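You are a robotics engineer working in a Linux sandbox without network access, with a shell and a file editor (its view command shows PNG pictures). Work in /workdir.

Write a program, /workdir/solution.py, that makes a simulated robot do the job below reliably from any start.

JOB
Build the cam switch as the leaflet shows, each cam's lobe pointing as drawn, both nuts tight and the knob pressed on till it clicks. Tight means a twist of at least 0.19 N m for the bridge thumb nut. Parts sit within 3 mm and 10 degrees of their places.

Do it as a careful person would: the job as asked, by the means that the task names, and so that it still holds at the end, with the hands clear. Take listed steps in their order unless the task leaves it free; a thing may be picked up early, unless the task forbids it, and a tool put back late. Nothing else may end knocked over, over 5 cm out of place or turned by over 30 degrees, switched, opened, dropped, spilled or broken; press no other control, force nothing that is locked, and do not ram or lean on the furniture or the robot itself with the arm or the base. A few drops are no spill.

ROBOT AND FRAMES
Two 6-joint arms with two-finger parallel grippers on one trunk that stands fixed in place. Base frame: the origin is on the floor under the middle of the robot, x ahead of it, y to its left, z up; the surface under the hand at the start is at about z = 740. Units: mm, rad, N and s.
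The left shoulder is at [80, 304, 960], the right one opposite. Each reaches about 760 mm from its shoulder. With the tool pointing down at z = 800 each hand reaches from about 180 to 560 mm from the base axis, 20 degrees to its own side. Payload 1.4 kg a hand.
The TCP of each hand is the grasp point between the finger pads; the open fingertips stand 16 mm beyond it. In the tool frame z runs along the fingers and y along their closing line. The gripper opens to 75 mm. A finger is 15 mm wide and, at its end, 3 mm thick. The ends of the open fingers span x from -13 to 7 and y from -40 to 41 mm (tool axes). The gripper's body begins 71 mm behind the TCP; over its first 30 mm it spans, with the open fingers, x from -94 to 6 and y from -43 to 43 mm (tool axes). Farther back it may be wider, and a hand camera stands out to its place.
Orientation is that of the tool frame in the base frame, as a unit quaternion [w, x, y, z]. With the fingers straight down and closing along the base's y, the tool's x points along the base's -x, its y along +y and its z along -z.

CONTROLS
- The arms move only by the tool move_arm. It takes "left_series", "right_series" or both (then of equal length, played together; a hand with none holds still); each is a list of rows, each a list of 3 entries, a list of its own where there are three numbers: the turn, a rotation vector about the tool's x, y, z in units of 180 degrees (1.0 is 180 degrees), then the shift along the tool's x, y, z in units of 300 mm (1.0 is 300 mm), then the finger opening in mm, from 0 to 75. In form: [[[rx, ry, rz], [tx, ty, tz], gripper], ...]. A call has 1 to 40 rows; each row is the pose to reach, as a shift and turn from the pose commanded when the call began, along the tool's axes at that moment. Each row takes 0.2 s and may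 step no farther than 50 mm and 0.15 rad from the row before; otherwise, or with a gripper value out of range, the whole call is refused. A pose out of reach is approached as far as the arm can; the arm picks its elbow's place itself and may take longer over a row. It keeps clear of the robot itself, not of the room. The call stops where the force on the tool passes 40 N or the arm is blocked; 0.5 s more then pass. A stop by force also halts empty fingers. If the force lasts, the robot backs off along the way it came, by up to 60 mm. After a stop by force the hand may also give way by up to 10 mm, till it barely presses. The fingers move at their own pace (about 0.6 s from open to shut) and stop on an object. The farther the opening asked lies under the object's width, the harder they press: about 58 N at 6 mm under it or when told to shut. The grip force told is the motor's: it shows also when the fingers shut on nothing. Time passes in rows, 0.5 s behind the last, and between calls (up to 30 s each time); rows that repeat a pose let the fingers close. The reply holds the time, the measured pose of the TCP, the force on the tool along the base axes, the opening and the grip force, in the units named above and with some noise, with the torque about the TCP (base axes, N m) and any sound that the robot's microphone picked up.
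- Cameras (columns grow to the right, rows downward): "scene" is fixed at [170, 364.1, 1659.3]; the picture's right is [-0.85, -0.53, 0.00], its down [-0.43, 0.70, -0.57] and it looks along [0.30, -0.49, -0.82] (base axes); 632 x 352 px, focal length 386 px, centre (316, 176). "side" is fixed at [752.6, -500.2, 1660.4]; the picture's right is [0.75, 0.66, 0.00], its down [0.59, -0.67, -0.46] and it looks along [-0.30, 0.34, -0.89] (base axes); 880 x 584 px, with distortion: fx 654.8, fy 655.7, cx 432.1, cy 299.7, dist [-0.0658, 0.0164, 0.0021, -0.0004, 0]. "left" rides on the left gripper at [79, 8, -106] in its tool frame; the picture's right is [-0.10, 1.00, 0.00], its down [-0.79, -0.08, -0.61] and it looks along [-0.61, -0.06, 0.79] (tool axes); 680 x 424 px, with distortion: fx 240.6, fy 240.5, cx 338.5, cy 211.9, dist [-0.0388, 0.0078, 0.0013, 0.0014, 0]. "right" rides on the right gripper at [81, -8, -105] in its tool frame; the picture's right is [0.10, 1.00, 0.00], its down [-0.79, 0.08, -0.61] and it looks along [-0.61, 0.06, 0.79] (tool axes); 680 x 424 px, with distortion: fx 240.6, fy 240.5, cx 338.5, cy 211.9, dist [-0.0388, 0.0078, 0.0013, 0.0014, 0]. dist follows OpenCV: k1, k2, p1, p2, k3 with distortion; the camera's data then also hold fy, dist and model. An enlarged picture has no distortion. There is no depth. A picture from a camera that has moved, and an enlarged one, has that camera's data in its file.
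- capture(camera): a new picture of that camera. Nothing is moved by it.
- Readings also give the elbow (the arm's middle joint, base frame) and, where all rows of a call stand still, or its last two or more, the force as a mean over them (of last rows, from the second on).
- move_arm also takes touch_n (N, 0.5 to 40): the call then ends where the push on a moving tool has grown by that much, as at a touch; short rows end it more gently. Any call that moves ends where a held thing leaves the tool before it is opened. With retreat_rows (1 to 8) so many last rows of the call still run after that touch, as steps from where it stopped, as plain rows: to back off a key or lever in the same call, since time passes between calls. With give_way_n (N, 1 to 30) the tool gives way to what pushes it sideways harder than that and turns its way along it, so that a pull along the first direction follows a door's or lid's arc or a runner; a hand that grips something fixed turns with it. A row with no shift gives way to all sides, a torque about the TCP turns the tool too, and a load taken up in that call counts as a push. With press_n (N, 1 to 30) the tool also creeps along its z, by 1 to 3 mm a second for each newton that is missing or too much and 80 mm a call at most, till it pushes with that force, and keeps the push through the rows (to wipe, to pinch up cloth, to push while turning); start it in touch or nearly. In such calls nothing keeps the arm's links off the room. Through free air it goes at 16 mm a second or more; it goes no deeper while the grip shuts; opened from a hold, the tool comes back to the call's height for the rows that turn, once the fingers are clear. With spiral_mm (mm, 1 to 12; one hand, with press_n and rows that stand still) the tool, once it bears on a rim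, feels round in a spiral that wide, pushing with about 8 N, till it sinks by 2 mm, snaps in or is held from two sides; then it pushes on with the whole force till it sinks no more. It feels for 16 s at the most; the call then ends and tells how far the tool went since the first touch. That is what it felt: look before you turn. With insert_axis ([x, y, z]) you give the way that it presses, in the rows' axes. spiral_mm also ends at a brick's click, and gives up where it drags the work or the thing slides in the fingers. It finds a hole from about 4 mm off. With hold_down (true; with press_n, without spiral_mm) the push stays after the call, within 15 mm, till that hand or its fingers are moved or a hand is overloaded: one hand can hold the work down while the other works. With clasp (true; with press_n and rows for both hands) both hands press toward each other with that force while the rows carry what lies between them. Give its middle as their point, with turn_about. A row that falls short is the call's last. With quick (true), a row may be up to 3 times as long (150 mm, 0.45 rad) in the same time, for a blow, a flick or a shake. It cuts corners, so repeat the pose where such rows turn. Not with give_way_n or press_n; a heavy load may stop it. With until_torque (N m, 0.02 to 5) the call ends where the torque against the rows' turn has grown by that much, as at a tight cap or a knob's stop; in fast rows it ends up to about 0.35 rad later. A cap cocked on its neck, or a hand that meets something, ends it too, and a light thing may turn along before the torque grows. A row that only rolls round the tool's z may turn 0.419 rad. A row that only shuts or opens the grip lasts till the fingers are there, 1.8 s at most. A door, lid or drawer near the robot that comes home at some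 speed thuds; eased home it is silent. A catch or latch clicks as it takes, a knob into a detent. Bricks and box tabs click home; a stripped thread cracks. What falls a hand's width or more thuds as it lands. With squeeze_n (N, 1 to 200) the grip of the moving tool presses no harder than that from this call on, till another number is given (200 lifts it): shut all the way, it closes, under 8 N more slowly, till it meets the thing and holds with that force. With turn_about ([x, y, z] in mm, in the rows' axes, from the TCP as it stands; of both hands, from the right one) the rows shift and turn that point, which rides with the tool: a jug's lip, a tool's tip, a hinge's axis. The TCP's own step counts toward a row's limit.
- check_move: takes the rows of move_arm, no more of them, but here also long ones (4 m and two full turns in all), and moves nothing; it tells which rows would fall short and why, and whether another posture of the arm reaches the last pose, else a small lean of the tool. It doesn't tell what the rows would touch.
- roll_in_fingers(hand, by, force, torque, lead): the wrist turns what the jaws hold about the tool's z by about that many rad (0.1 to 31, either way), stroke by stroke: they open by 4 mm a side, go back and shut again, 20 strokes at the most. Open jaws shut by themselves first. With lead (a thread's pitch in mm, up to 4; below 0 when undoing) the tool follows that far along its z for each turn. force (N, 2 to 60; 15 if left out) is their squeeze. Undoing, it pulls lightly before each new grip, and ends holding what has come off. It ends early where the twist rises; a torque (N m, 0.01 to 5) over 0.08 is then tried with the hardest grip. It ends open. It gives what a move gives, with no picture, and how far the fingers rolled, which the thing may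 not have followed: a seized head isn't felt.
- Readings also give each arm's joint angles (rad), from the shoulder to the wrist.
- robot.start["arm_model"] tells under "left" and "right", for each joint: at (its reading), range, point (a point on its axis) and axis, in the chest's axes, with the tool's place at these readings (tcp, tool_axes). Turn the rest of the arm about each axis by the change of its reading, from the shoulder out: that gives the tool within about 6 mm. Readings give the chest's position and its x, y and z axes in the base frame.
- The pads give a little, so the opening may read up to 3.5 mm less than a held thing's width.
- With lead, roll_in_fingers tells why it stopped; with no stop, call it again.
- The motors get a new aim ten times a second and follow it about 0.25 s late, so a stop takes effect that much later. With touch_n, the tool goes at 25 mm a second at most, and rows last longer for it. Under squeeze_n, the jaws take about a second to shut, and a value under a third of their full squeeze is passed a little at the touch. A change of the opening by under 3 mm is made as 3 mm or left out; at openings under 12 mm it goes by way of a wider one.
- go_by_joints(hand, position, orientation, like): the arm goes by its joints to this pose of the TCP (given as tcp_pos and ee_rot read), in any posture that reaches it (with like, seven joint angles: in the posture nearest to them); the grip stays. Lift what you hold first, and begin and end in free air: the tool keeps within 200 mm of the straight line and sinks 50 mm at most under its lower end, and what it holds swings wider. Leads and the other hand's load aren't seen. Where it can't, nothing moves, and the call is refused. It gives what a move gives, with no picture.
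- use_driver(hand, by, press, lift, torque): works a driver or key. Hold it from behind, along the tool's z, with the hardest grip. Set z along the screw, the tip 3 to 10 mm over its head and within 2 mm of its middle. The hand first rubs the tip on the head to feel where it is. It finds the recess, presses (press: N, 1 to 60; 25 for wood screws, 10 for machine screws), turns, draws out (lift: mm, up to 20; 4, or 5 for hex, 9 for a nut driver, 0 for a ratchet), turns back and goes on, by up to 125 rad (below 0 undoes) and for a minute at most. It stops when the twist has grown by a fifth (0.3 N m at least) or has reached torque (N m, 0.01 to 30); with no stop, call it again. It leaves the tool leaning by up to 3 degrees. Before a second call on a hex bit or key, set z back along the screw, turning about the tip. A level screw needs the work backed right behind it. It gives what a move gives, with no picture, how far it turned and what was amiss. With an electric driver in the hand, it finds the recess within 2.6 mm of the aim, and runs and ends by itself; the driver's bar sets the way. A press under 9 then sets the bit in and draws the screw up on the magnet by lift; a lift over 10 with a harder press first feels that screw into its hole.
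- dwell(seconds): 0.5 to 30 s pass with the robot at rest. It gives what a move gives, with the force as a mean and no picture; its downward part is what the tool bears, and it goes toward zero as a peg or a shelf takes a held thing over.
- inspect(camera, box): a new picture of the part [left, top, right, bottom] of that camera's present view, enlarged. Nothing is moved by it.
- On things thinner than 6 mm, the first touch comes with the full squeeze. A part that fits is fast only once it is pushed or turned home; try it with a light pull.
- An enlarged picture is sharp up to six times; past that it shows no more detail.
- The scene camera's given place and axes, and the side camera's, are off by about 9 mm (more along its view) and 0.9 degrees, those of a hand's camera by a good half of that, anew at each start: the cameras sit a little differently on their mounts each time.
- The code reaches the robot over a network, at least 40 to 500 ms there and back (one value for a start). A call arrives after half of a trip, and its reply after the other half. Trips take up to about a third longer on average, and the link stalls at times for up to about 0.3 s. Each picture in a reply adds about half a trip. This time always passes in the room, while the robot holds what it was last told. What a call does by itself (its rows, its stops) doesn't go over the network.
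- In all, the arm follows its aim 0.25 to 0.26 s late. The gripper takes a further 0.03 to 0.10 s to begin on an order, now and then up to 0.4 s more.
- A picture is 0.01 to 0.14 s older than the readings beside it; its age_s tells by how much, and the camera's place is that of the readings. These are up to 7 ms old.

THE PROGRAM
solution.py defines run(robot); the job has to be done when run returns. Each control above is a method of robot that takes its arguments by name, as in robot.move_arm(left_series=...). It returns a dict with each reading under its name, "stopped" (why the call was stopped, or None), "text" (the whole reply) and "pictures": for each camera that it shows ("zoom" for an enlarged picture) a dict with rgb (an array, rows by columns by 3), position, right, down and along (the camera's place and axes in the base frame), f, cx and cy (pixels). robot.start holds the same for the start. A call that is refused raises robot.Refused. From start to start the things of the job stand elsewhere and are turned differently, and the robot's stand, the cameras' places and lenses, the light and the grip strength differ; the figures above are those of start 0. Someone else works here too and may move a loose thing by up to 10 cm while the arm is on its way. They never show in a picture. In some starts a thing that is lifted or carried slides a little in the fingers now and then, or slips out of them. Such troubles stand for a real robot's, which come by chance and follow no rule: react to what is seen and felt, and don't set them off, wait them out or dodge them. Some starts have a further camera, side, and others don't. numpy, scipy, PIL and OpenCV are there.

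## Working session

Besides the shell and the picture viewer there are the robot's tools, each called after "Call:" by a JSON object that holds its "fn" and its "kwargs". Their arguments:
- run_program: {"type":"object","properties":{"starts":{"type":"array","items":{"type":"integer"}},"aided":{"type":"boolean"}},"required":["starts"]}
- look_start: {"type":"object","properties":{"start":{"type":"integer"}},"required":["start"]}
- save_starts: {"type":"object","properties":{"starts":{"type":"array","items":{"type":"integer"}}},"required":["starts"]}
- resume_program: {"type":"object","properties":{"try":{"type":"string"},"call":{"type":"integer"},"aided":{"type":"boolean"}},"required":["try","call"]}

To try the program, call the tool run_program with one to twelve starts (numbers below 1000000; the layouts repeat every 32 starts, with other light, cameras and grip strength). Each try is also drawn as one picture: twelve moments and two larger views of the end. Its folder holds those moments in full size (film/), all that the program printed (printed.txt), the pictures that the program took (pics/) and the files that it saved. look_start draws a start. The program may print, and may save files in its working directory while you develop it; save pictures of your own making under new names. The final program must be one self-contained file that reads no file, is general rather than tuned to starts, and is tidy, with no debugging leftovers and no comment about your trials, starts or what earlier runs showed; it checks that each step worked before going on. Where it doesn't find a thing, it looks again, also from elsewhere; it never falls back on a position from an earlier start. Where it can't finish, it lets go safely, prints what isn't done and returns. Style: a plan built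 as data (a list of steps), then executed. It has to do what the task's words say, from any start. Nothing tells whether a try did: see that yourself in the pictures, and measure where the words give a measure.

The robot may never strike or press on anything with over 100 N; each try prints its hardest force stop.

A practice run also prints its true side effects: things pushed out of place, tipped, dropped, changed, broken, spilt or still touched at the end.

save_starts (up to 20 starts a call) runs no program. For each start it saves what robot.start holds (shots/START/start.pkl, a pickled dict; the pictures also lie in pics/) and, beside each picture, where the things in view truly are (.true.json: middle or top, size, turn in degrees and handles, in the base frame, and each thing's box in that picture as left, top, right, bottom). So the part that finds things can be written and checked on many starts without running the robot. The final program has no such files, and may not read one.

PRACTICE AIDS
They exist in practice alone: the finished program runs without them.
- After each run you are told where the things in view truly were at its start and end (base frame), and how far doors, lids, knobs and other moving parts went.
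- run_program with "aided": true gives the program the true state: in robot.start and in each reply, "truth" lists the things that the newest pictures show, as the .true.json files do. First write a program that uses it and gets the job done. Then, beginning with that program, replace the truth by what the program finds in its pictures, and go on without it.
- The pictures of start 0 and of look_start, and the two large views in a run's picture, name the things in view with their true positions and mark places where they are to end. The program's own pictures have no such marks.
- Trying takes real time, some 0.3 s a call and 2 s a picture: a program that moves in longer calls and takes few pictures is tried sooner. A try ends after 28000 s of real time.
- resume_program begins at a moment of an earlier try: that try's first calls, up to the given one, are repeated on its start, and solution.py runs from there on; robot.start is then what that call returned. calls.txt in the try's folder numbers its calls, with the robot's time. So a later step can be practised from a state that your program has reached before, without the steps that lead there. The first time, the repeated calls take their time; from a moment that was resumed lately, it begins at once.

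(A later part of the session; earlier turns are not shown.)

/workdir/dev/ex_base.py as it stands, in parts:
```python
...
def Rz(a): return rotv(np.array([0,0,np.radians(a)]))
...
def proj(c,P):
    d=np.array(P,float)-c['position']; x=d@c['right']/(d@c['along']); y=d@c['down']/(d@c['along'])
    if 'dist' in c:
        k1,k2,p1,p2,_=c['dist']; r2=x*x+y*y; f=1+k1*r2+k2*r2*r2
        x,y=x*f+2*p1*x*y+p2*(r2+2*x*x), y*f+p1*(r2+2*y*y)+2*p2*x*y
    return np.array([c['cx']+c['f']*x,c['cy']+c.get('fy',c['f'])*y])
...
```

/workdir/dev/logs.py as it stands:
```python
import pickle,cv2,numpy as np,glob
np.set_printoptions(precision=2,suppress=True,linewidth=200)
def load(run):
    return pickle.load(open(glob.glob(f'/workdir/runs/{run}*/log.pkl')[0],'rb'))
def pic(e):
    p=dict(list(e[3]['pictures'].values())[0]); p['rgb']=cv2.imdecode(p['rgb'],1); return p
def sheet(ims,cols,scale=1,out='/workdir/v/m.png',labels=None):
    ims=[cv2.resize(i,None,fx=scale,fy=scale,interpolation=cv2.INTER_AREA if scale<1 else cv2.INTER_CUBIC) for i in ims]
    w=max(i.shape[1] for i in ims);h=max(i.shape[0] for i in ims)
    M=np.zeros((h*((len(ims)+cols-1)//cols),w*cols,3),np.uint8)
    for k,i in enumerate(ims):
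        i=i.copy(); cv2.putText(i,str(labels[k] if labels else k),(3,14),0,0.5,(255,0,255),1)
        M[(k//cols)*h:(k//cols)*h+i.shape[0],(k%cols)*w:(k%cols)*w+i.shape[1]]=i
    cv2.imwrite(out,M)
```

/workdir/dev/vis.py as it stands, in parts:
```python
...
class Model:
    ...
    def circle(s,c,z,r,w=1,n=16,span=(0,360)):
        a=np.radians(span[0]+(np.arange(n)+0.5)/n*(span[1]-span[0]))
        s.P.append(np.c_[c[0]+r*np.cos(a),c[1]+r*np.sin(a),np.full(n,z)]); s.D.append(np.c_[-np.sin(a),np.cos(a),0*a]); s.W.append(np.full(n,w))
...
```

View /workdir/v/m.png

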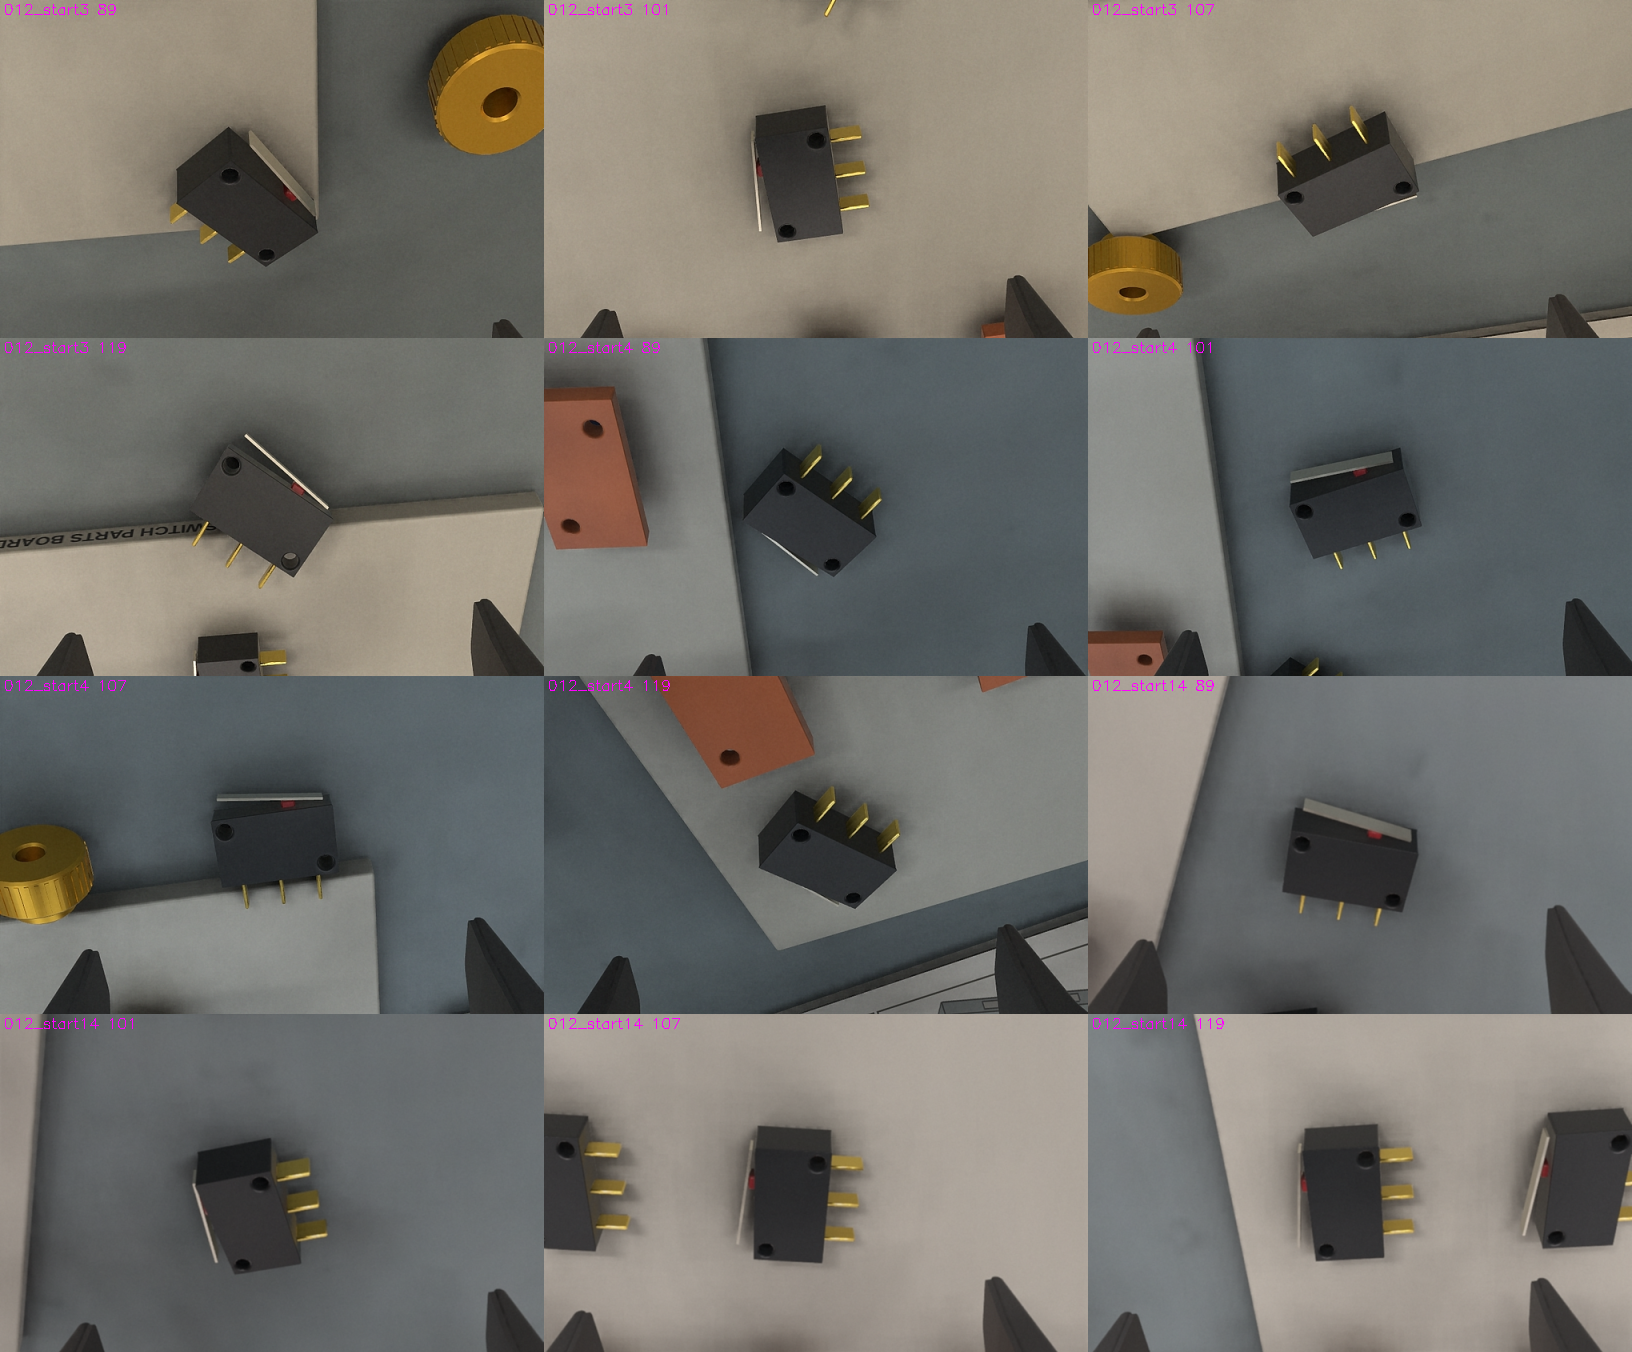

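View /workdir/v/m2.png

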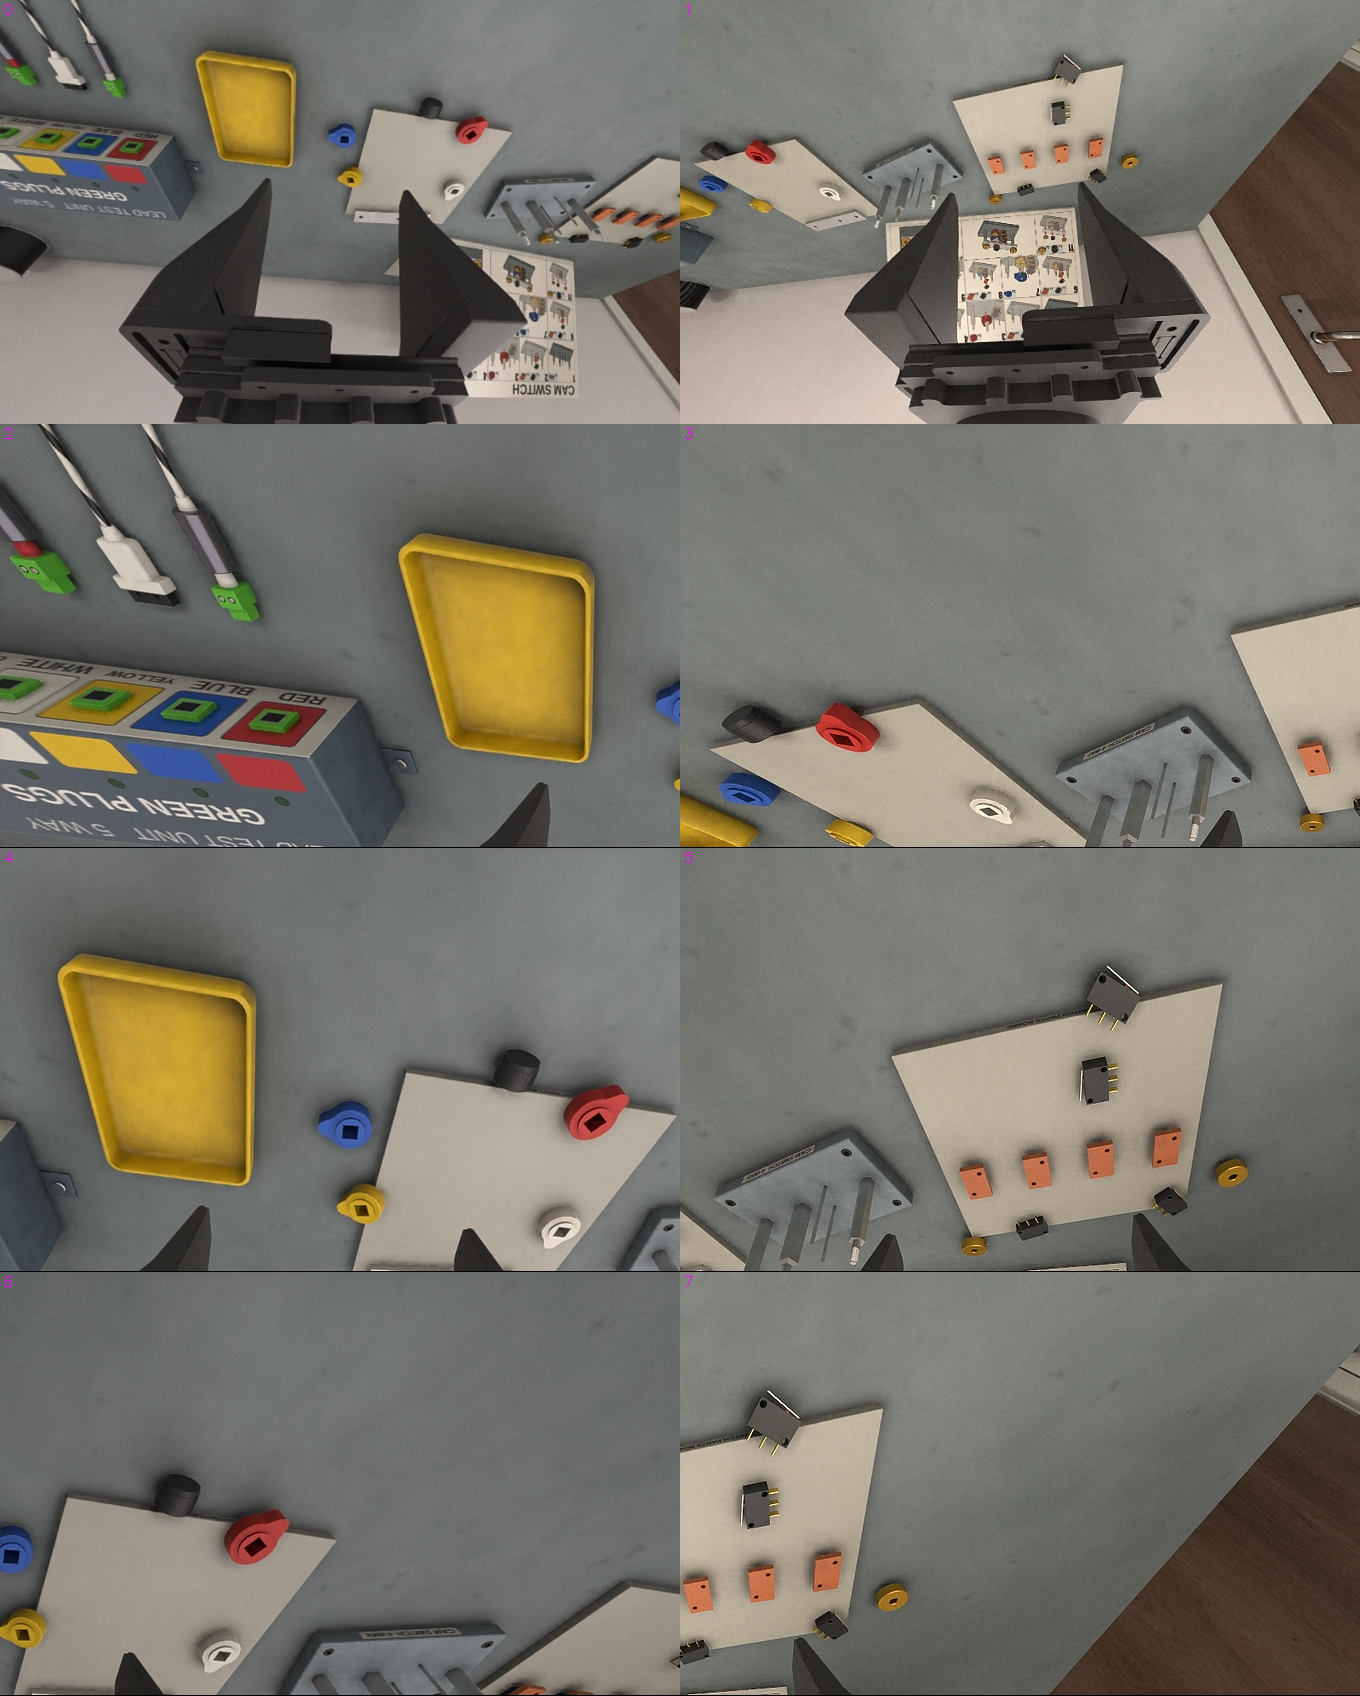

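```bash
cd /workdir; python3 - <<'E'
import sys; sys.path.insert(0,'dev')
from logs import *
ims=[];lab=[]
for r in ('012_start3','012_start4','012_start14'):
    st,log=load(r)
    for i in (40,46,52,58,64,95,125,131):
        ims.append(pic(log[i+2])['rgb'][...,::-1]); lab.append(r+' '+str(i))
sheet(ims,4,0.62,labels=lab)
E
```

```text
(no output)
```

View /workdir/v/m.png

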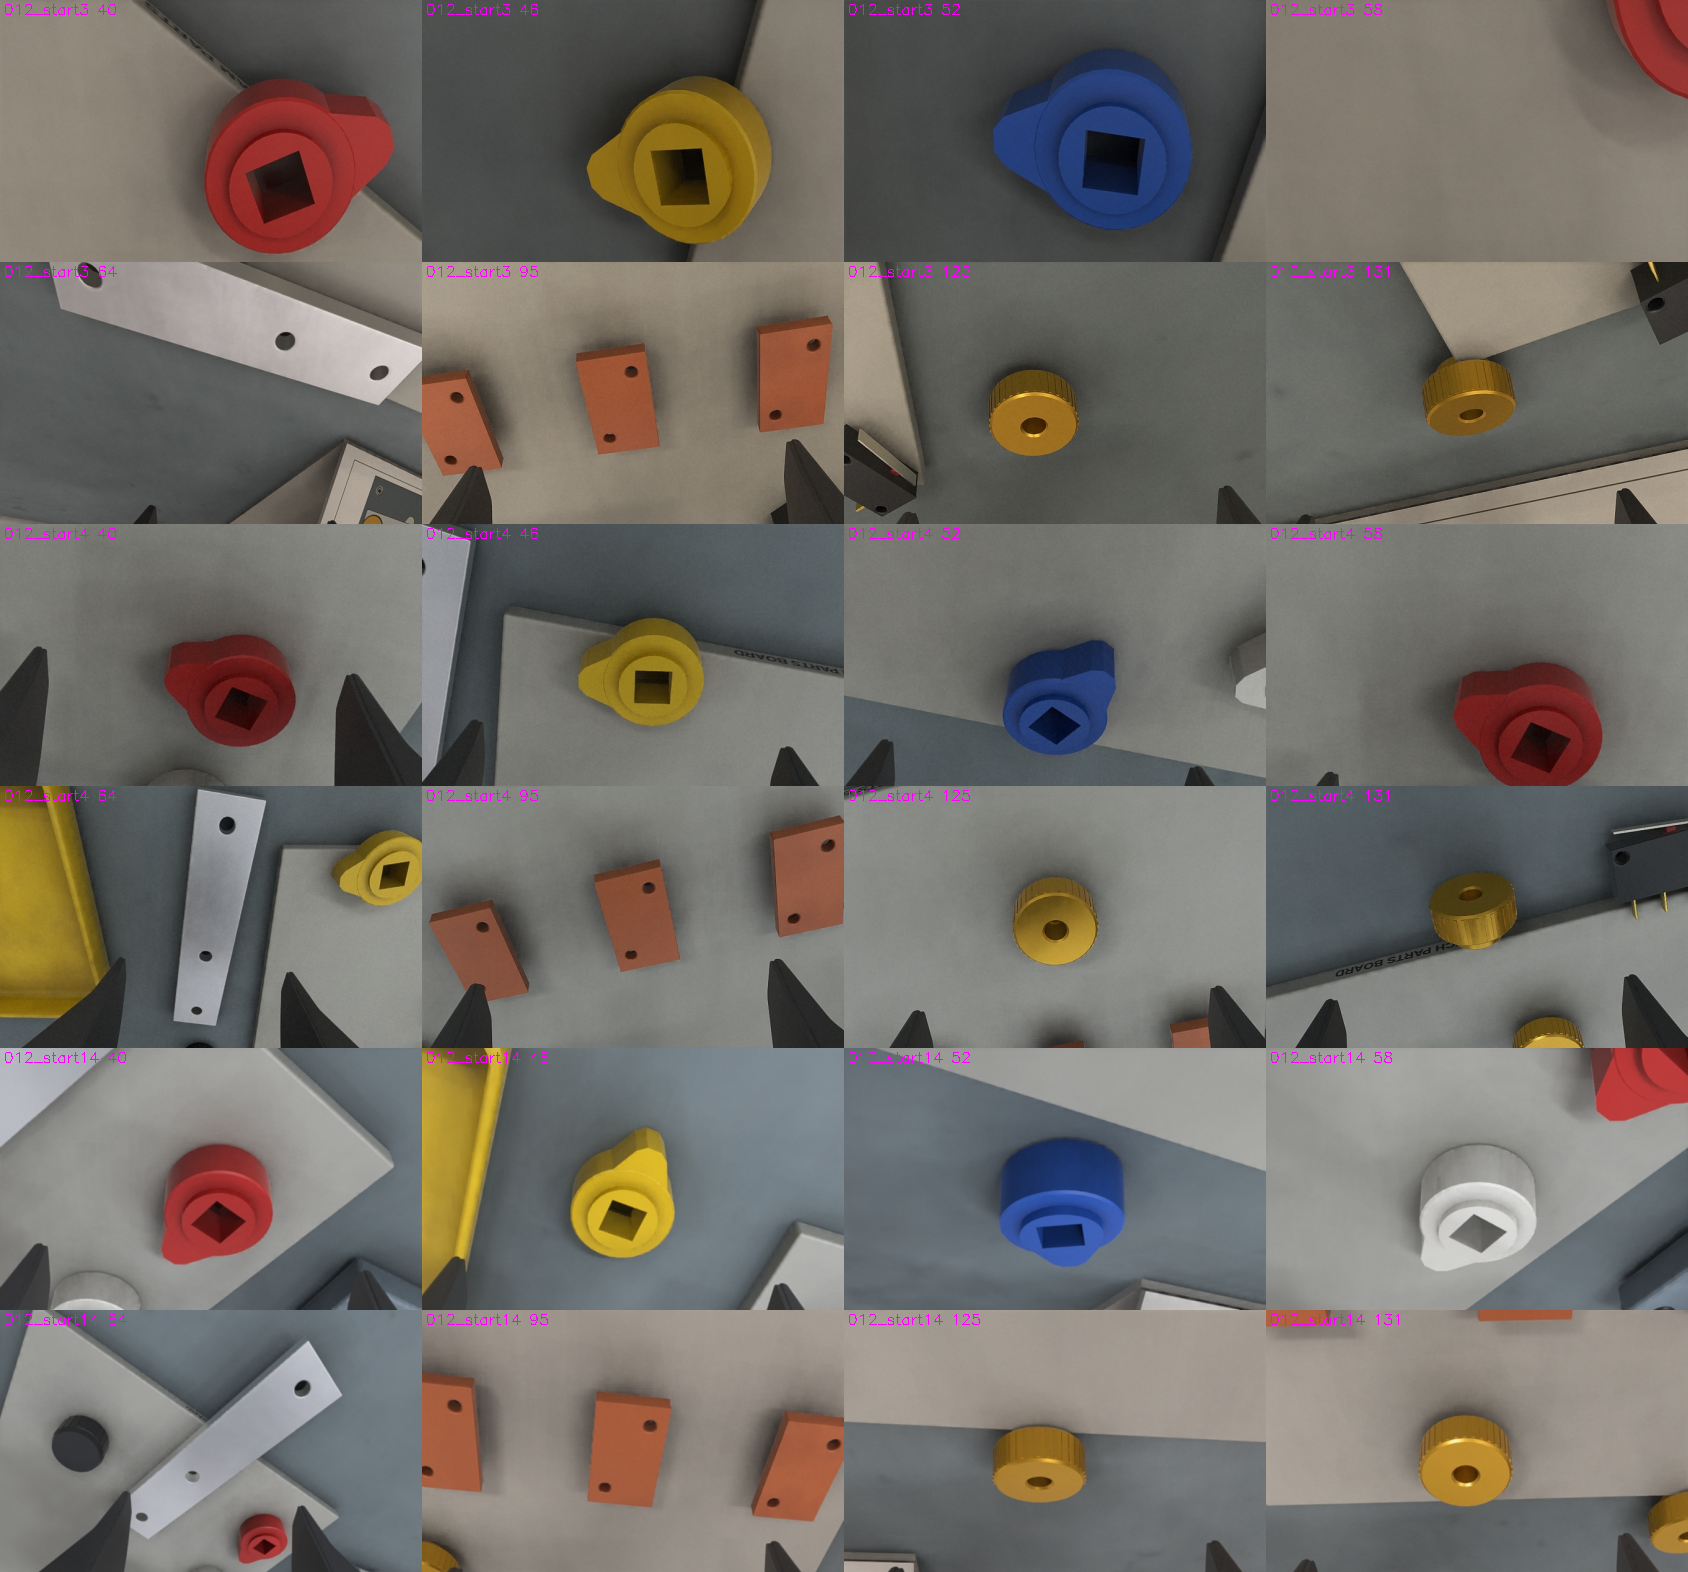

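```bash
cd /workdir; cat dev/truth.py; python3 - <<'E'
import sys; sys.path.insert(0,'dev')
from logs import *
for r in ('012_start3','012_start4'):
    st,log=load(r)
    for i in range(38,68):
        e=log[i]
        if e[1]=='move_arm': print(r,i,len(list(e[2].values())[0]),e[3]['right_tcp_pos'],e[3]['stopped'],[l for l in e[3]['text'].split('\n') if not l.startswith(('clock','left_','right_','chest'))][:2])
        if e[1]=='note': print(e[2])
        if e[1]=='inspect': print('f',list(e[3]['pictures'].values())[0]['f'])
E
```

```text
import json,glob,os
def truth(s):
    out={}
    for f in glob.glob(f'/workdir/shots/{s}/pics/*.true.json'):
        for t in json.load(open(f))['things']:
            out[(t['name'],tuple(t['centre']))]=t
    return sorted(out.values(),key=lambda t:(t['name'],t['centre'][1]))
if __name__=='__main__':
    for s in range(32):
        print('---',s, [os.path.basename(f)[4:-4] for f in glob.glob(f'/workdir/shots/{s}/pics/*.png')])
        print('; '.join(f"{t['name'].replace('bridge thumb ','').replace('fibre ','').replace('lever ','').replace('cam switch ','').replace('switch ','')} {[int(x) for x in t['centre']]} y{int(t['yaw'])}"+(f" T{t['tilt']}" if t['tilt'] else '') for t in truth(s)))
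012_start3 38 3 [466.1, -80.8, 852.1] None ["right joints allow a turn about the tool's z of: [2.094, -2.094]"]
012_start3 39 3 [480.9, -71.8, 793.1] None ["right joints allow a turn about the tool's z of: [2.094, -2.094]"]
{'t': {'name': 'red cam', 'centre': [438.0, -101.0, 756.0], 'size': [37.0, 30.0, 15.0], 'yaw': 148.0, 'tilt': 0, 'foot_top_z': [748.0, 763.0]}}
f 916.3
012_start3 43 3 [442.2, -71.5, 847.1] None ["right joints allow a turn about the tool's z of: [1.92, -2.094]"]
012_start3 44 5 [536.9, -219.2, 866.4] None ["right joints allow a turn about the tool's z of: [2.094, -2.094]"]
012_start3 45 4 [586.9, -211.9, 788.5] None ["right joints allow a turn about the tool's z of: [1.92, -2.094]"]
{'t': {'name': 'yellow cam', 'centre': [543.0, -239.0, 753.0], 'size': [37.0, 30.0, 15.0], 'yaw': -64.0, 'tilt': 20, 'foot_top_z': [738.0, 768.0]}}
f 916.3
012_start3 49 3 [533.9, -217.1, 846.4] None ["right joints allow a turn about the tool's z of: [1.92, -2.094]"]
012_start3 50 1 [501.8, -236.5, 843.0] None ["right joints allow a turn about the tool's z of: [2.094, -2.094]"]
012_start3 51 4 [521.0, -232.7, 777.0] None ["right joints allow a turn about the tool's z of: [1.92, -2.094]"]
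{'t': {'name': 'blue cam', 'centre': [478.0, -262.0, 748.0], 'size': [37.0, 30.0, 15.0], 'yaw': -86.0, 'tilt': 0, 'foot_top_z': [740.0, 755.0]}}
f 914.9
012_start3 55 3 [479.0, -238.4, 829.7] None ["right joints allow a turn about the tool's z of: [2.094, -2.094]"]
012_start3 56 5 [534.0, -40.3, 880.2] None ["right joints allow a turn about the tool's z of: [1.92, -2.094]"]
012_start3 57 4 [574.8, -38.8, 820.0] None ["right hand out of reach, approached as far as the arm can: row 3 (row 3: the arm can't take that pose from this posture; short by 17.0 mm and 0.0 rad)", "right joints allow a turn about the tool's z of: [2.094, -2.094]"]
{'t': {'name': 'white cam', 'centre': [541.0, -73.0, 756.0], 'size': [37.0, 30.0, 15.0], 'yaw': 0.0, 'tilt': 0, 'foot_top_z': [748.0, 763.0]}}
f 902.4
012_start3 61 3 [521.2, -48.7, 875.6] None ["right joints allow a turn about the tool's z of: [1.92, -2.094]"]
012_start3 62 4 [635.4, -128.7, 911.7] None ["right joints allow a turn about the tool's z of: [1.92, -2.094]"]
012_start3 63 4 [658.6, -120.4, 843.2] None ["right joints allow a turn about the tool's z of: [1.92, -2.094]"]
{'t': {'name': 'switch bridge', 'centre': [625.0, -146.0, 752.0], 'size': [136.0, 30.0, 8.0], 'yaw': 95.0, 'tilt': 0, 'foot_top_z': [748.0, 756.0]}}
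f 501.6
012_start3 67 3 [611.5, -120.8, 894.6] None ["right joints allow a turn about the tool's z of: [1.92, -2.094]"]
012_start4 38 4 [577.8, -191.8, 891.7] None ["right joints allow a turn about the tool's z of: [2.094, -2.094]"]
012_start4 39 3 [527.7, -203.8, 784.9] None ["right joints allow a turn about the tool's z of: [2.094, -2.094]"]
{'t': {'name': 'red cam', 'centre': [532.0, -197.0, 756.0], 'size': [37.0, 30.0, 15.0], 'yaw': -94.0, 'tilt': 0, 'foot_top_z': [748.0, 763.0]}}
f 952.1
012_start4 43 3 [502.5, -202.5, 868.5] None ["right joints allow a turn about the tool's z of: [2.094, -2.094]"]
012_start4 44 3 [441.2, -287.0, 875.2] None ["right joints allow a turn about the tool's z of: [2.094, -2.094]"]
012_start4 45 3 [445.5, -287.3, 808.4] None ["right joints allow a turn about the tool's z of: [2.094, -2.094]"]
{'t': {'name': 'yellow cam', 'centre': [443.0, -286.0, 756.0], 'size': [37.0, 30.0, 15.0], 'yaw': -80.0, 'tilt': 0, 'foot_top_z': [748.0, 763.0]}}
f 945.3
012_start4 49 3 [413.0, -287.8, 867.0] None ["right joints allow a turn about the tool's z of: [2.094, -2.094]"]
012_start4 50 5 [572.8, -260.2, 885.7] None ["right joints allow a turn about the tool's z of: [2.094, -2.094]"]
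012_start4 51 4 [610.6, -257.9, 803.7] None ["right joints allow a turn about the tool's z of: [2.094, -2.094]"]
{'t': {'name': 'blue cam', 'centre': [612.0, -254.0, 756.0], 'size': [37.0, 30.0, 15.0], 'yaw': 153.0, 'tilt': 0, 'foot_top_z': [748.0, 763.0]}}
f 943.8
012_start4 55 3 [578.3, -259.5, 871.3] None ["right joints allow a turn about the tool's z of: [2.094, -2.094]"]
012_start4 56 2 [547.6, -189.7, 886.4] None ["right joints allow a turn about the tool's z of: [2.094, -2.094]"]
012_start4 57 4 [590.5, -190.9, 811.6] None ["right joints allow a turn about the tool's z of: [2.094, -2.094]"]
{'t': {'name': 'white cam', 'centre': [584.0, -195.0, 756.0], 'size': [37.0, 30.0, 15.0], 'yaw': -66.0, 'tilt': 0, 'foot_top_z': [748.0, 763.0]}}
f 937.9
012_start4 61 3 [543.6, -198.3, 866.5] None ["right joints allow a turn about the tool's z of: [2.094, -2.094]"]
012_start4 62 5 [482.0, -367.1, 871.9] None ["right joints allow a turn about the tool's z of: [2.094, -2.094]"]
012_start4 63 4 [483.2, -367.7, 799.9] None ["right joints allow a turn about the tool's z of: [2.094, -2.094]"]
{'t': {'name': 'switch bridge', 'centre': [481.0, -364.0, 744.0], 'size': [136.0, 30.0, 8.0], 'yaw': -8.0, 'tilt': 0, 'foot_top_z': [740.0, 748.0]}}
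f 513.0
012_start4 67 3 [448.5, -364.9, 855.5] None ["right joints allow a turn about the tool's z of: [2.094, -2.094]"]
```

```bash
cd /workdir; python3 - <<'E'
import sys; sys.path.insert(0,'dev')
from logs import *
st,log=load('012_start3')
for i in range(0,38):
    e=log[i]
    if e[1]=='move_arm' and 'right_series' in e[2]: print(i,len(list(e[2].values())[0]),e[3]['right_tcp_pos'],e[3]['right_joint angles'],e[3]['stopped'],[l for l in e[3]['text'].split('\n') if not l.startswith(('clock','left_','right_','chest')) and 'allow' not in l][:2])
st,log=load('012_start4')
for i in (41,53,59,65): print([(t['name'],t['centre']) for t in log[i][3]['truth'] if 'cam' in t['name']])
sheet([pic(log[i])['rgb'][...,::-1] for i in (53,59)],2,1)
print(st['arm_model']['right']['range'])
E
```

```text
0 4 [399.6, -277.1, 955.9] [0.061, 0.166, 0.0, 1.73, 0.962, 1.576, 0.07] None []
5 4 [378.2, -278.7, 899.3] [0.061, 0.374, 0.0, 1.702, 1.054, 1.576, 0.065] None []
7 4 [378.7, -279.1, 900.7] [0.059, 0.377, 0.0, 1.691, 1.065, 1.576, 0.063] None []
9 4 [379.2, -279.2, 900.8] [0.059, 0.377, 0.0, 1.689, 1.063, 1.576, 0.063] None []
20 10 [467.4, 34.4, 905.9] [0.719, 0.876, 0.0, 0.873, 1.033, 1.831, 0.649] None []
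23 8 [475.8, 37.4, 902.2] [0.672, 0.876, 0.0, 0.897, 0.941, 1.499, -0.162] None []
26 8 [507.2, 59.3, 918.9] [0.635, 1.115, 0.0, 0.393, 1.216, 1.218, -0.965] None []
29 10 [556.7, 94.0, 869.3] [0.67, 0.874, 0.0, 1.302, -0.017, 1.557, -0.047] None []
32 12 [490.8, 46.5, 911.6] [0.785, 0.867, 0.0, 0.929, 0.935, 2.162, 1.136] None []
35 10 [447.8, 17.4, 908.1] [0.689, 0.855, 0.0, 0.887, 1.098, 1.63, 0.188] None []
[('cam switch base', [531.0, -4.0, 789.0]), ('red cam', [532.0, -197.0, 756.0]), ('yellow cam', [443.0, -286.0, 756.0]), ('blue cam', [612.0, -254.0, 756.0]), ('white cam', [584.0, -195.0, 756.0])]
[('cam switch base', [531.0, -4.0, 789.0]), ('red cam', [532.0, -197.0, 756.0]), ('yellow cam', [443.0, -286.0, 756.0]), ('blue cam', [612.0, -254.0, 756.0]), ('white cam', [584.0, -195.0, 756.0])]
[('cam switch base', [531.0, -4.0, 789.0]), ('red cam', [532.0, -197.0, 756.0]), ('yellow cam', [443.0, -286.0, 756.0]), ('blue cam', [612.0, -254.0, 756.0]), ('white cam', [584.0, -195.0, 756.0])]
[('cam switch base', [531.0, -4.0, 789.0]), ('red cam', [532.0, -197.0, 756.0]), ('yellow cam', [443.0, -286.0, 756.0]), ('blue cam', [612.0, -254.0, 756.0]), ('white cam', [584.0, -195.0, 756.0])]
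[[-2.58309, 3.01942], [-1.53589, 2.05949], [0.0, 0.0], [0.03491, 3.05433], [-1.53589, 1.53589], [0.03491, 3.10669], [-2.05949, 2.05949]]
```

View /workdir/v/m.png

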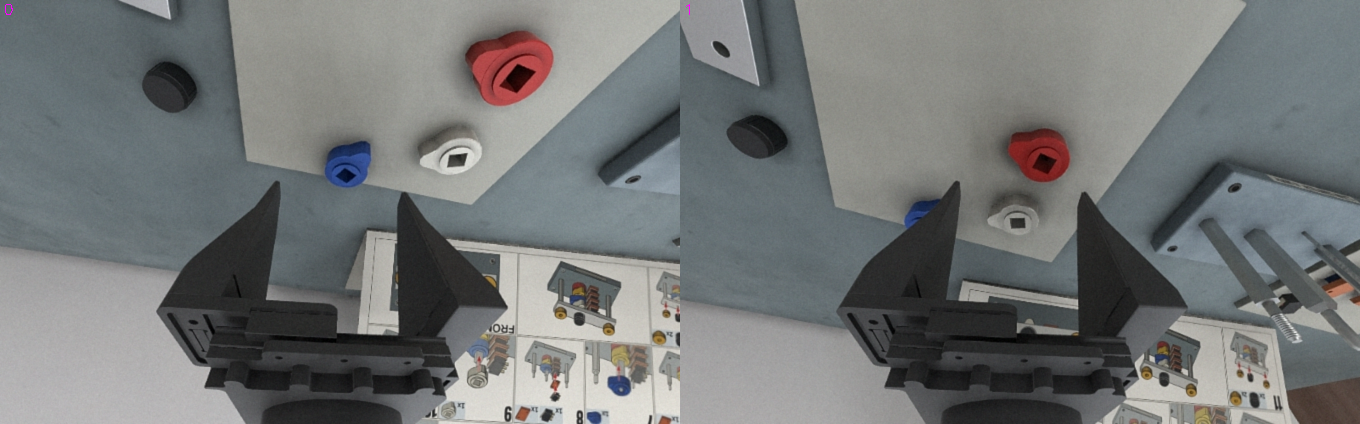

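```bash
cd /workdir; python3 - <<'E'
import sys; sys.path.insert(0,'dev')
from logs import *
from ex_base import proj,q2R
st,log=load('012_start4')
for i in (41,47,53,59,65):
    p=pic(log[i]); m=log[i-2][3]
    print(i,m['right_tcp_pos'],m['right_joint angles'],p['position'],p['along'],p.get('age_s'),log[i+1][2])
    for t in log[i][3]['truth']:
        if t['name'].endswith('cam'): print('   ',t['name'],proj(p,t['centre']),t.get('box'))
print(log[59][3]['truth'][0])
st,log=load('012_start3')
for i in (20,23,26,29,32,35): print(log[i][3]['text'][-300:]); print(np.array(log[i][2]['right_series'][-1][1])*300)
E
```

```text
41 [527.7, -203.8, 784.9] [0.206, 1.192, 0.0, 0.742, 1.183, 1.581, 0.009] [ 449.1 -225.6  891.5] [ 0.61  0.17 -0.77] 0.044 {'camera': 'right', 'box': [np.float64(261.5482732486215), np.float64(131.29643162301352), np.float64(431.5482732486215), np.float64(237.29643162301352)]}
    red cam [346.55 184.3 ] None
    yellow cam [201.88 -52.25] None
    blue cam [251.85 244.73] None
    white cam [328.85 237.34] None
47 [445.5, -287.3, 808.4] [0.037, 0.663, 0.0, 1.625, 0.757, 1.578, 0.002] [ 356.7 -296.5  907. ] [ 0.68  0.08 -0.73] 0.02 {'camera': 'right', 'box': [np.float64(256.1800993976765), np.float64(101.75702968513343), np.float64(426.1800993976765), np.float64(207.75702968513343)]}
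    red cam [418.14 245.35] None
    yellow cam [341.18 154.76] None
    blue cam [348.45 282.61] None
    white cam [403.59 274.06] None
53 [610.6, -257.9, 803.7] [0.077, 1.141, 0.0, 0.77, 0.88, 1.576, 0.003] [ 500.9 -272.7  877.9] [ 0.84  0.12 -0.53] 0.037 {'camera': 'right', 'box': [np.float64(261.0991365606712), np.float64(93.67963627441361), np.float64(431.0991365606712), np.float64(199.6796362744136)]}
    red cam [511.92  29.53] None
    yellow cam [   1093.44 -132160.14] None
    blue cam [346.1  146.68] None
    white cam [450.86 127.23] None
59 [590.5, -190.9, 811.6] [0.204, 1.312, 0.0, 0.386, 1.197, 1.576, 0.009] [ 491.1 -217.5  898.3] [ 0.76  0.21 -0.62] 0.043 {'camera': 'right', 'box': [np.float64(252.17680475004244), np.float64(80.41385453858987), np.float64(422.17680475004244), np.float64(186.41385453858987)]}
    red cam [361.5   50.29] None
    yellow cam [ -635.82 -2902.89] None
    blue cam [247.95 144.72] None
    white cam [337.18 133.41] None
65 [483.2, -367.7, 799.9] [-0.155, 0.829, 0.0, 1.367, 0.845, 1.58, -0.003] [ 393.5 -360.6  898.3] [ 0.69 -0.05 -0.73] 0.02 {'camera': 'right', 'box': [np.float64(190.07007172177995), np.float64(56.176215503868676), np.float64(499.160980812689), np.float64(248.9034882311414)]}
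    red cam [553.57 209.66] None
    yellow cam [480.01  98.76] None
    blue cam [455.37 267.4 ] None
    white cam [525.67 249.38] None
{'name': 'cam switch base', 'centre': [531.0, -4.0, 789.0], 'size': [144.0, 84.0, 99.0], 'yaw': -83.0, 'tilt': 0, 'foot_top_z': [740.0, 839.0]}
th: 75.0
right_grasp_force: 0.1
right_joint angles: [0.719, 0.876, 0.0, 0.873, 1.033, 1.831, 0.649]
right_elbow: [228.1, -153.0, 1129.0]
right joints allow a turn about the tool's z of: [1.396, -2.793]
chest position: [0.1, -0.0, 960.0]
chest axes: [[1.0, 0.0, 0.0], [0.0, 1.0, 0.0], [0.0, 0.0, 1.0]]
[-90. 311.   1.]
th: 75.0
right_grasp_force: 0.0
right_joint angles: [0.672, 0.876, 0.0, 0.897, 0.941, 1.499, -0.162]
right_elbow: [234.0, -161.0, 1129.1]
right joints allow a turn about the tool's z of: [2.269, -1.92]
chest position: [0.1, -0.0, 960.0]
chest axes: [[1.0, 0.0, 0.0], [0.0, 1.0, 0.0], [0.0, 0.0, 1.0]]
[-7.25  6.    3.38]
dth: 75.0
right_grasp_force: 0.0
right_joint angles: [0.635, 1.115, 0.0, 0.393, 1.216, 1.218, -0.965]
right_elbow: [267.1, -147.0, 1075.9]
right joints allow a turn about the tool's z of: [0.0, -1.047]
chest position: [0.1, -0.0, 960.0]
chest axes: [[1.0, 0.0, 0.0], [0.0, 1.0, 0.0], [0.0, 0.0, 1.0]]
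[0. 0. 0.]
th: 75.0
right_grasp_force: 0.1
right_joint angles: [0.67, 0.874, 0.0, 1.302, -0.017, 1.557, -0.047]
right_elbow: [233.9, -162.1, 1129.0]
right joints allow a turn about the tool's z of: [2.094, -1.92]
chest position: [0.1, -0.0, 960.0]
chest axes: [[1.0, 0.0, 0.0], [0.0, 1.0, 0.0], [0.0, 0.0, 1.0]]
[-20.26 -50.95  31.51]
th: 75.0
right_grasp_force: 0.1
right_joint angles: [0.785, 0.867, 0.0, 0.929, 0.935, 2.162, 1.136]
right_elbow: [217.0, -142.9, 1131.1]
right joints allow a turn about the tool's z of: [0.873, -0.873]
chest position: [0.1, -0.0, 960.0]
chest axes: [[1.0, 0.0, 0.0], [0.0, 1.0, 0.0], [0.0, 0.0, 1.0]]
[ 28.36   4.37 -80.48]
idth: 75.0
right_grasp_force: 0.0
right_joint angles: [0.689, 0.855, 0.0, 0.887, 1.098, 1.63, 0.188]
right_elbow: [229.0, -160.1, 1132.9]
right joints allow a turn about the tool's z of: [1.92, -2.269]
chest position: [0.1, -0.0, 960.0]
chest axes: [[1.0, 0.0, 0.0], [0.0, 1.0, 0.0], [0.0, 0.0, 1.0]]
[ 13.57 -44.09 -21.71]
```

```bash
cd /workdir; python3 - <<'E'
import sys; sys.path.insert(0,'dev')
from logs import *
from ex_base import proj,q2R,Rz,logR
from kin import *
st,log=load('012_start4')
for i in (55,56,57,61):
    m=log[i][3]; print(i,m['clock'],m['right_tcp_pos'],m['right_joint angles'],m['right_force'],len(log[i][2]['right_series']))
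p=pic(log[59]); print({k:v for k,v in p.items() if k!='rgb'}); print(log[59][3]['text'][:300])
B=lambda P: Rz(-83)@np.array(P,float)+[531,-4,740]
P=np.array([[532,-197,763],[584,-195,763],B([62,-32,12]),B([62,32,12]),B([56,0,95]),B([56,0,12])],float)
print([proj(p,x) for x in P])
u=np.array([[364,162],[338,223],[554,188],[489,245],[622,342],[524,225]],float)
K=np.array([[p['f'],0,p['cx']],[0,p['fy'],p['cy']],[0,0,1]])
ok,rv,tv=cv2.solvePnP(P,u,K,np.array(p['dist']),flags=cv2.SOLVEPNP_SQPNP)
R=cv2.Rodrigues(rv)[0]; print(-R.T@tv.ravel(),R[2], cv2.projectPoints(P,rv,tv,K,np.array(p['dist']))[0].reshape(-1,2)-u)
E
```

```text
55 45.5 [578.3, -259.5, 871.3] [0.079, 0.892, 0.0, 0.974, 0.92, 1.576, 0.005] [11.1, 0.7, 3.0] 3
56 46.7 [547.6, -189.7, 886.4] [0.223, 0.946, 0.0, 0.803, 1.154, 1.576, 0.012] [-15.5, -3.6, -2.7] 2
57 48.1 [590.5, -190.9, 811.6] [0.204, 1.312, 0.0, 0.386, 1.197, 1.576, 0.009] [-11.5, -1.0, 0.4] 4
61 49.5 [543.6, -198.3, 866.5] [0.208, 0.986, 0.0, 0.806, 1.161, 1.574, 0.01] [11.7, 2.7, 3.5] 3
{'position': array([ 491.1, -217.5,  898.3]), 'right': array([-0.28,  0.96, -0.03]), 'down': array([0.58, 0.19, 0.79]), 'along': array([ 0.76,  0.21, -0.62]), 'f': 240.6, 'cx': 338.5, 'cy': 211.9, 'fy': 240.5, 'dist': array([-0.04,  0.01,  0.  ,  0.  ,  0.  ]), 'model': 'radial', 'age_s': 0.043}
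taken
[array([361.97,  55.23]), array([336.85, 139.55]), array([585.51,  77.75]), array([508.11, 162.11]), array([640.39, 230.05]), array([548.71, 127.72])]
[ 476.57 -237.13  877.22] [ 0.62  0.26 -0.74] [[ 2.95 -1.11]
 [-3.73  1.68]
 [ 0.46 -0.08]
 [ 1.18  2.78]
 [-2.64 -2.08]
 [ 1.24 -2.29]]
```

```bash
cd /workdir; cat dev/a5.py; cat dev/a4.py; python3 - <<'E'
import sys; sys.path.insert(0,'dev')
from logs import *
from ex_base import proj,q2R,Rz,logR
st,log=load('012_start4')
ims=[]
for i in (21,24,27,30,33,36,41,47,53,59,65,1):
    p=pic(log[i]); im=np.ascontiguousarray(p['rgb'][...,::-1])
    for t in log[i][3]['truth']:
        if t['name'].endswith('base'):
            for P in ([62,-32,12],[62,32,12],[-62,-32,12],[-62,32,12],[56,0,95],[-56,0,95]):
                cv2.circle(im,tuple(np.clip(proj(p,Rz(t['yaw'])@np.array(P,float)+[*t['centre'][:2],740]),-999,999).astype(int)),3,(0,255,0),-1)
        else: cv2.circle(im,tuple(np.clip(proj(p,t['centre']),-999,999).astype(int)),3,(0,255,0),-1)
    ims.append(im)
sheet(ims,3,0.8)
E
```

```text
import sys,time; sys.path.insert(0,'dev')
from logs import *; from kin import *; from mbase import *; from ba import *
from scipy.optimize import least_squares
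st,L=load('008')
V=[];Hy=[];last=None
for e in L:
    if e[1]=='move_arm': last=e[3]
    if e[1]=='inspect' and e[0] in('views','hyst'): v=View(pic(e)); v.side=e[2]['camera']; v.rd=last; (V if e[0]=='views' else Hy).append(v)
d,TT=pickle.load(open('dev/base1.pkl','rb')); m=base_model(BP); T0=T_(Rz(-90),[490,-9,740])
G=[V[i:i+2] for i in range(0,48,2)]
R=[fit(m,T,g,(4,2)) for T,g in zip(TT,G)]
for side in('right','left'):
    K=Kin(st,side); D=[(g[0],r[0]) for g,r in zip(G,R) if g[0].side==side and r[1]>0.7]
    def model(x,v):
        q=np.array(v.rd[side+'_joint angles'])[IDX]; p,Rr,J=K.fk(q,True)
        dq=x[:6]/57.3
        p2,R2=K.fk(q+dq)
        return T_(R2,p2)@inv(T_(Rr,p))@v.T@T_(rotv(x[9:12]/57.3),x[6:9])
    def res(x):
        r=[]
        for v,T in D:
            Tb=T0@T_(Rz(x[14]),[x[12],x[13],0]); E=inv(model(x,v))@Tb@inv(T)@v.T
            r+=list(app(E,[0,0,133])-[0,0,133])+list(logR(E[:3,:3])*200)
        return np.r_[r,x[:6]/2*.5,x[6:9]/4*.5,x[9:12]/.5*.5,x[12:]/.4*.5]
    s=least_squares(res,np.zeros(15)); print(side,s.x); print(s.fun[:-15].reshape(-1,6))
T=R[1][0]; out=[]
t=time.time()
for k,v in enumerate(Hy):
    T,s,_=fit(m,T,[v],(10,5,2) if k==0 else (5,2)); tcp=np.array(v.rd['right_tcp_pos'])
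    if k%2==0: print(k,round(s,2),tcp,app(T0@inv(T),tcp)-tcp,np.degrees(logR((T0@inv(T))[:3,:3])))
print((time.time()-t)/len(Hy))
import sys; sys.path.insert(0,'dev')
from logs import *; from kin import *; from mbase import *; from ba import *
st,L=load('008')
V=[];last=None
for e in L:
    if e[1]=='move_arm': last=e[3]
    if e[0]=='views' and e[1]=='inspect': v=View(pic(e)); v.side=e[2]['camera']; v.rd=last; V.append(v)
d,Ts=pickle.load(open('dev/base0.pkl','rb')); d={k:v/1.009 for k,v in d.items()}; d.update(stx=56,sqz=70,tapz=74,bev=1.5,bevy=1,hexa=0,pc=2,pr=1.4,hexr=5.8)
m=base_model(d); T0=T_(Rz(-90),[490,-9,740]); I=[0,2,24,26,12]
G=[V[i:i+2] for i in range(0,48,2)]; TT=[]
rng=np.random.default_rng(0)
for g in G:
    C=[g[0].T@inv(V[i].T)@T@inv(T0)@V[i].T@inv(g[0].T)@T0 for i,T in zip(I,Ts) if V[i].side==g[0].side]+[T for i,T in zip(I,Ts) if V[i].side==g[0].side]
    C+=[C[0]@T_(None,rng.normal(0,3,3)) for _ in range(6)]
    r=[fit(m,T,g,(20,12,6,3)) for T in C]; r.sort(key=lambda x:-x[1]); TT.append(r[0][0]); print(round(r[0][1],2),end=' ')
best=None
for ha in (0,np.pi):
    d['hexa']=ha; m=base_model(d); s=np.mean([fit(m,T,g,(3,))[1] for T,g in zip(TT,G)]); print(ha,s)
    if best is None or s>best[0]: best=(s,ha)
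d['hexa']=best[1]
d,TT,sc=bundle(base_model,d,[k for k in d if k!='stx'],G,TT,((5,3),)*4+((2,),)*4,verbose=False); print({k:float(round(v,2)) for k,v in d.items()},np.round(sc,2))
pickle.dump((d,TT),open('dev/base1.pkl','wb'))
for g,T in zip(G,TT):
    v=g[0]; Tc=T0@inv(T)@v.T; E=inv(v.T)@Tc
    tcp=np.array(v.rd[v.side+'_tcp_pos']); 
    print(v.side[0],np.degrees(v.rd[v.side+'_joint angles'])[IDX].round(),'cam dp',Tc[:3,3]-v.T[:3,3],'tcp dp',app(T0@inv(T),tcp)-tcp,'dr',np.degrees(logR((T0@inv(T))[:3,:3])))
```

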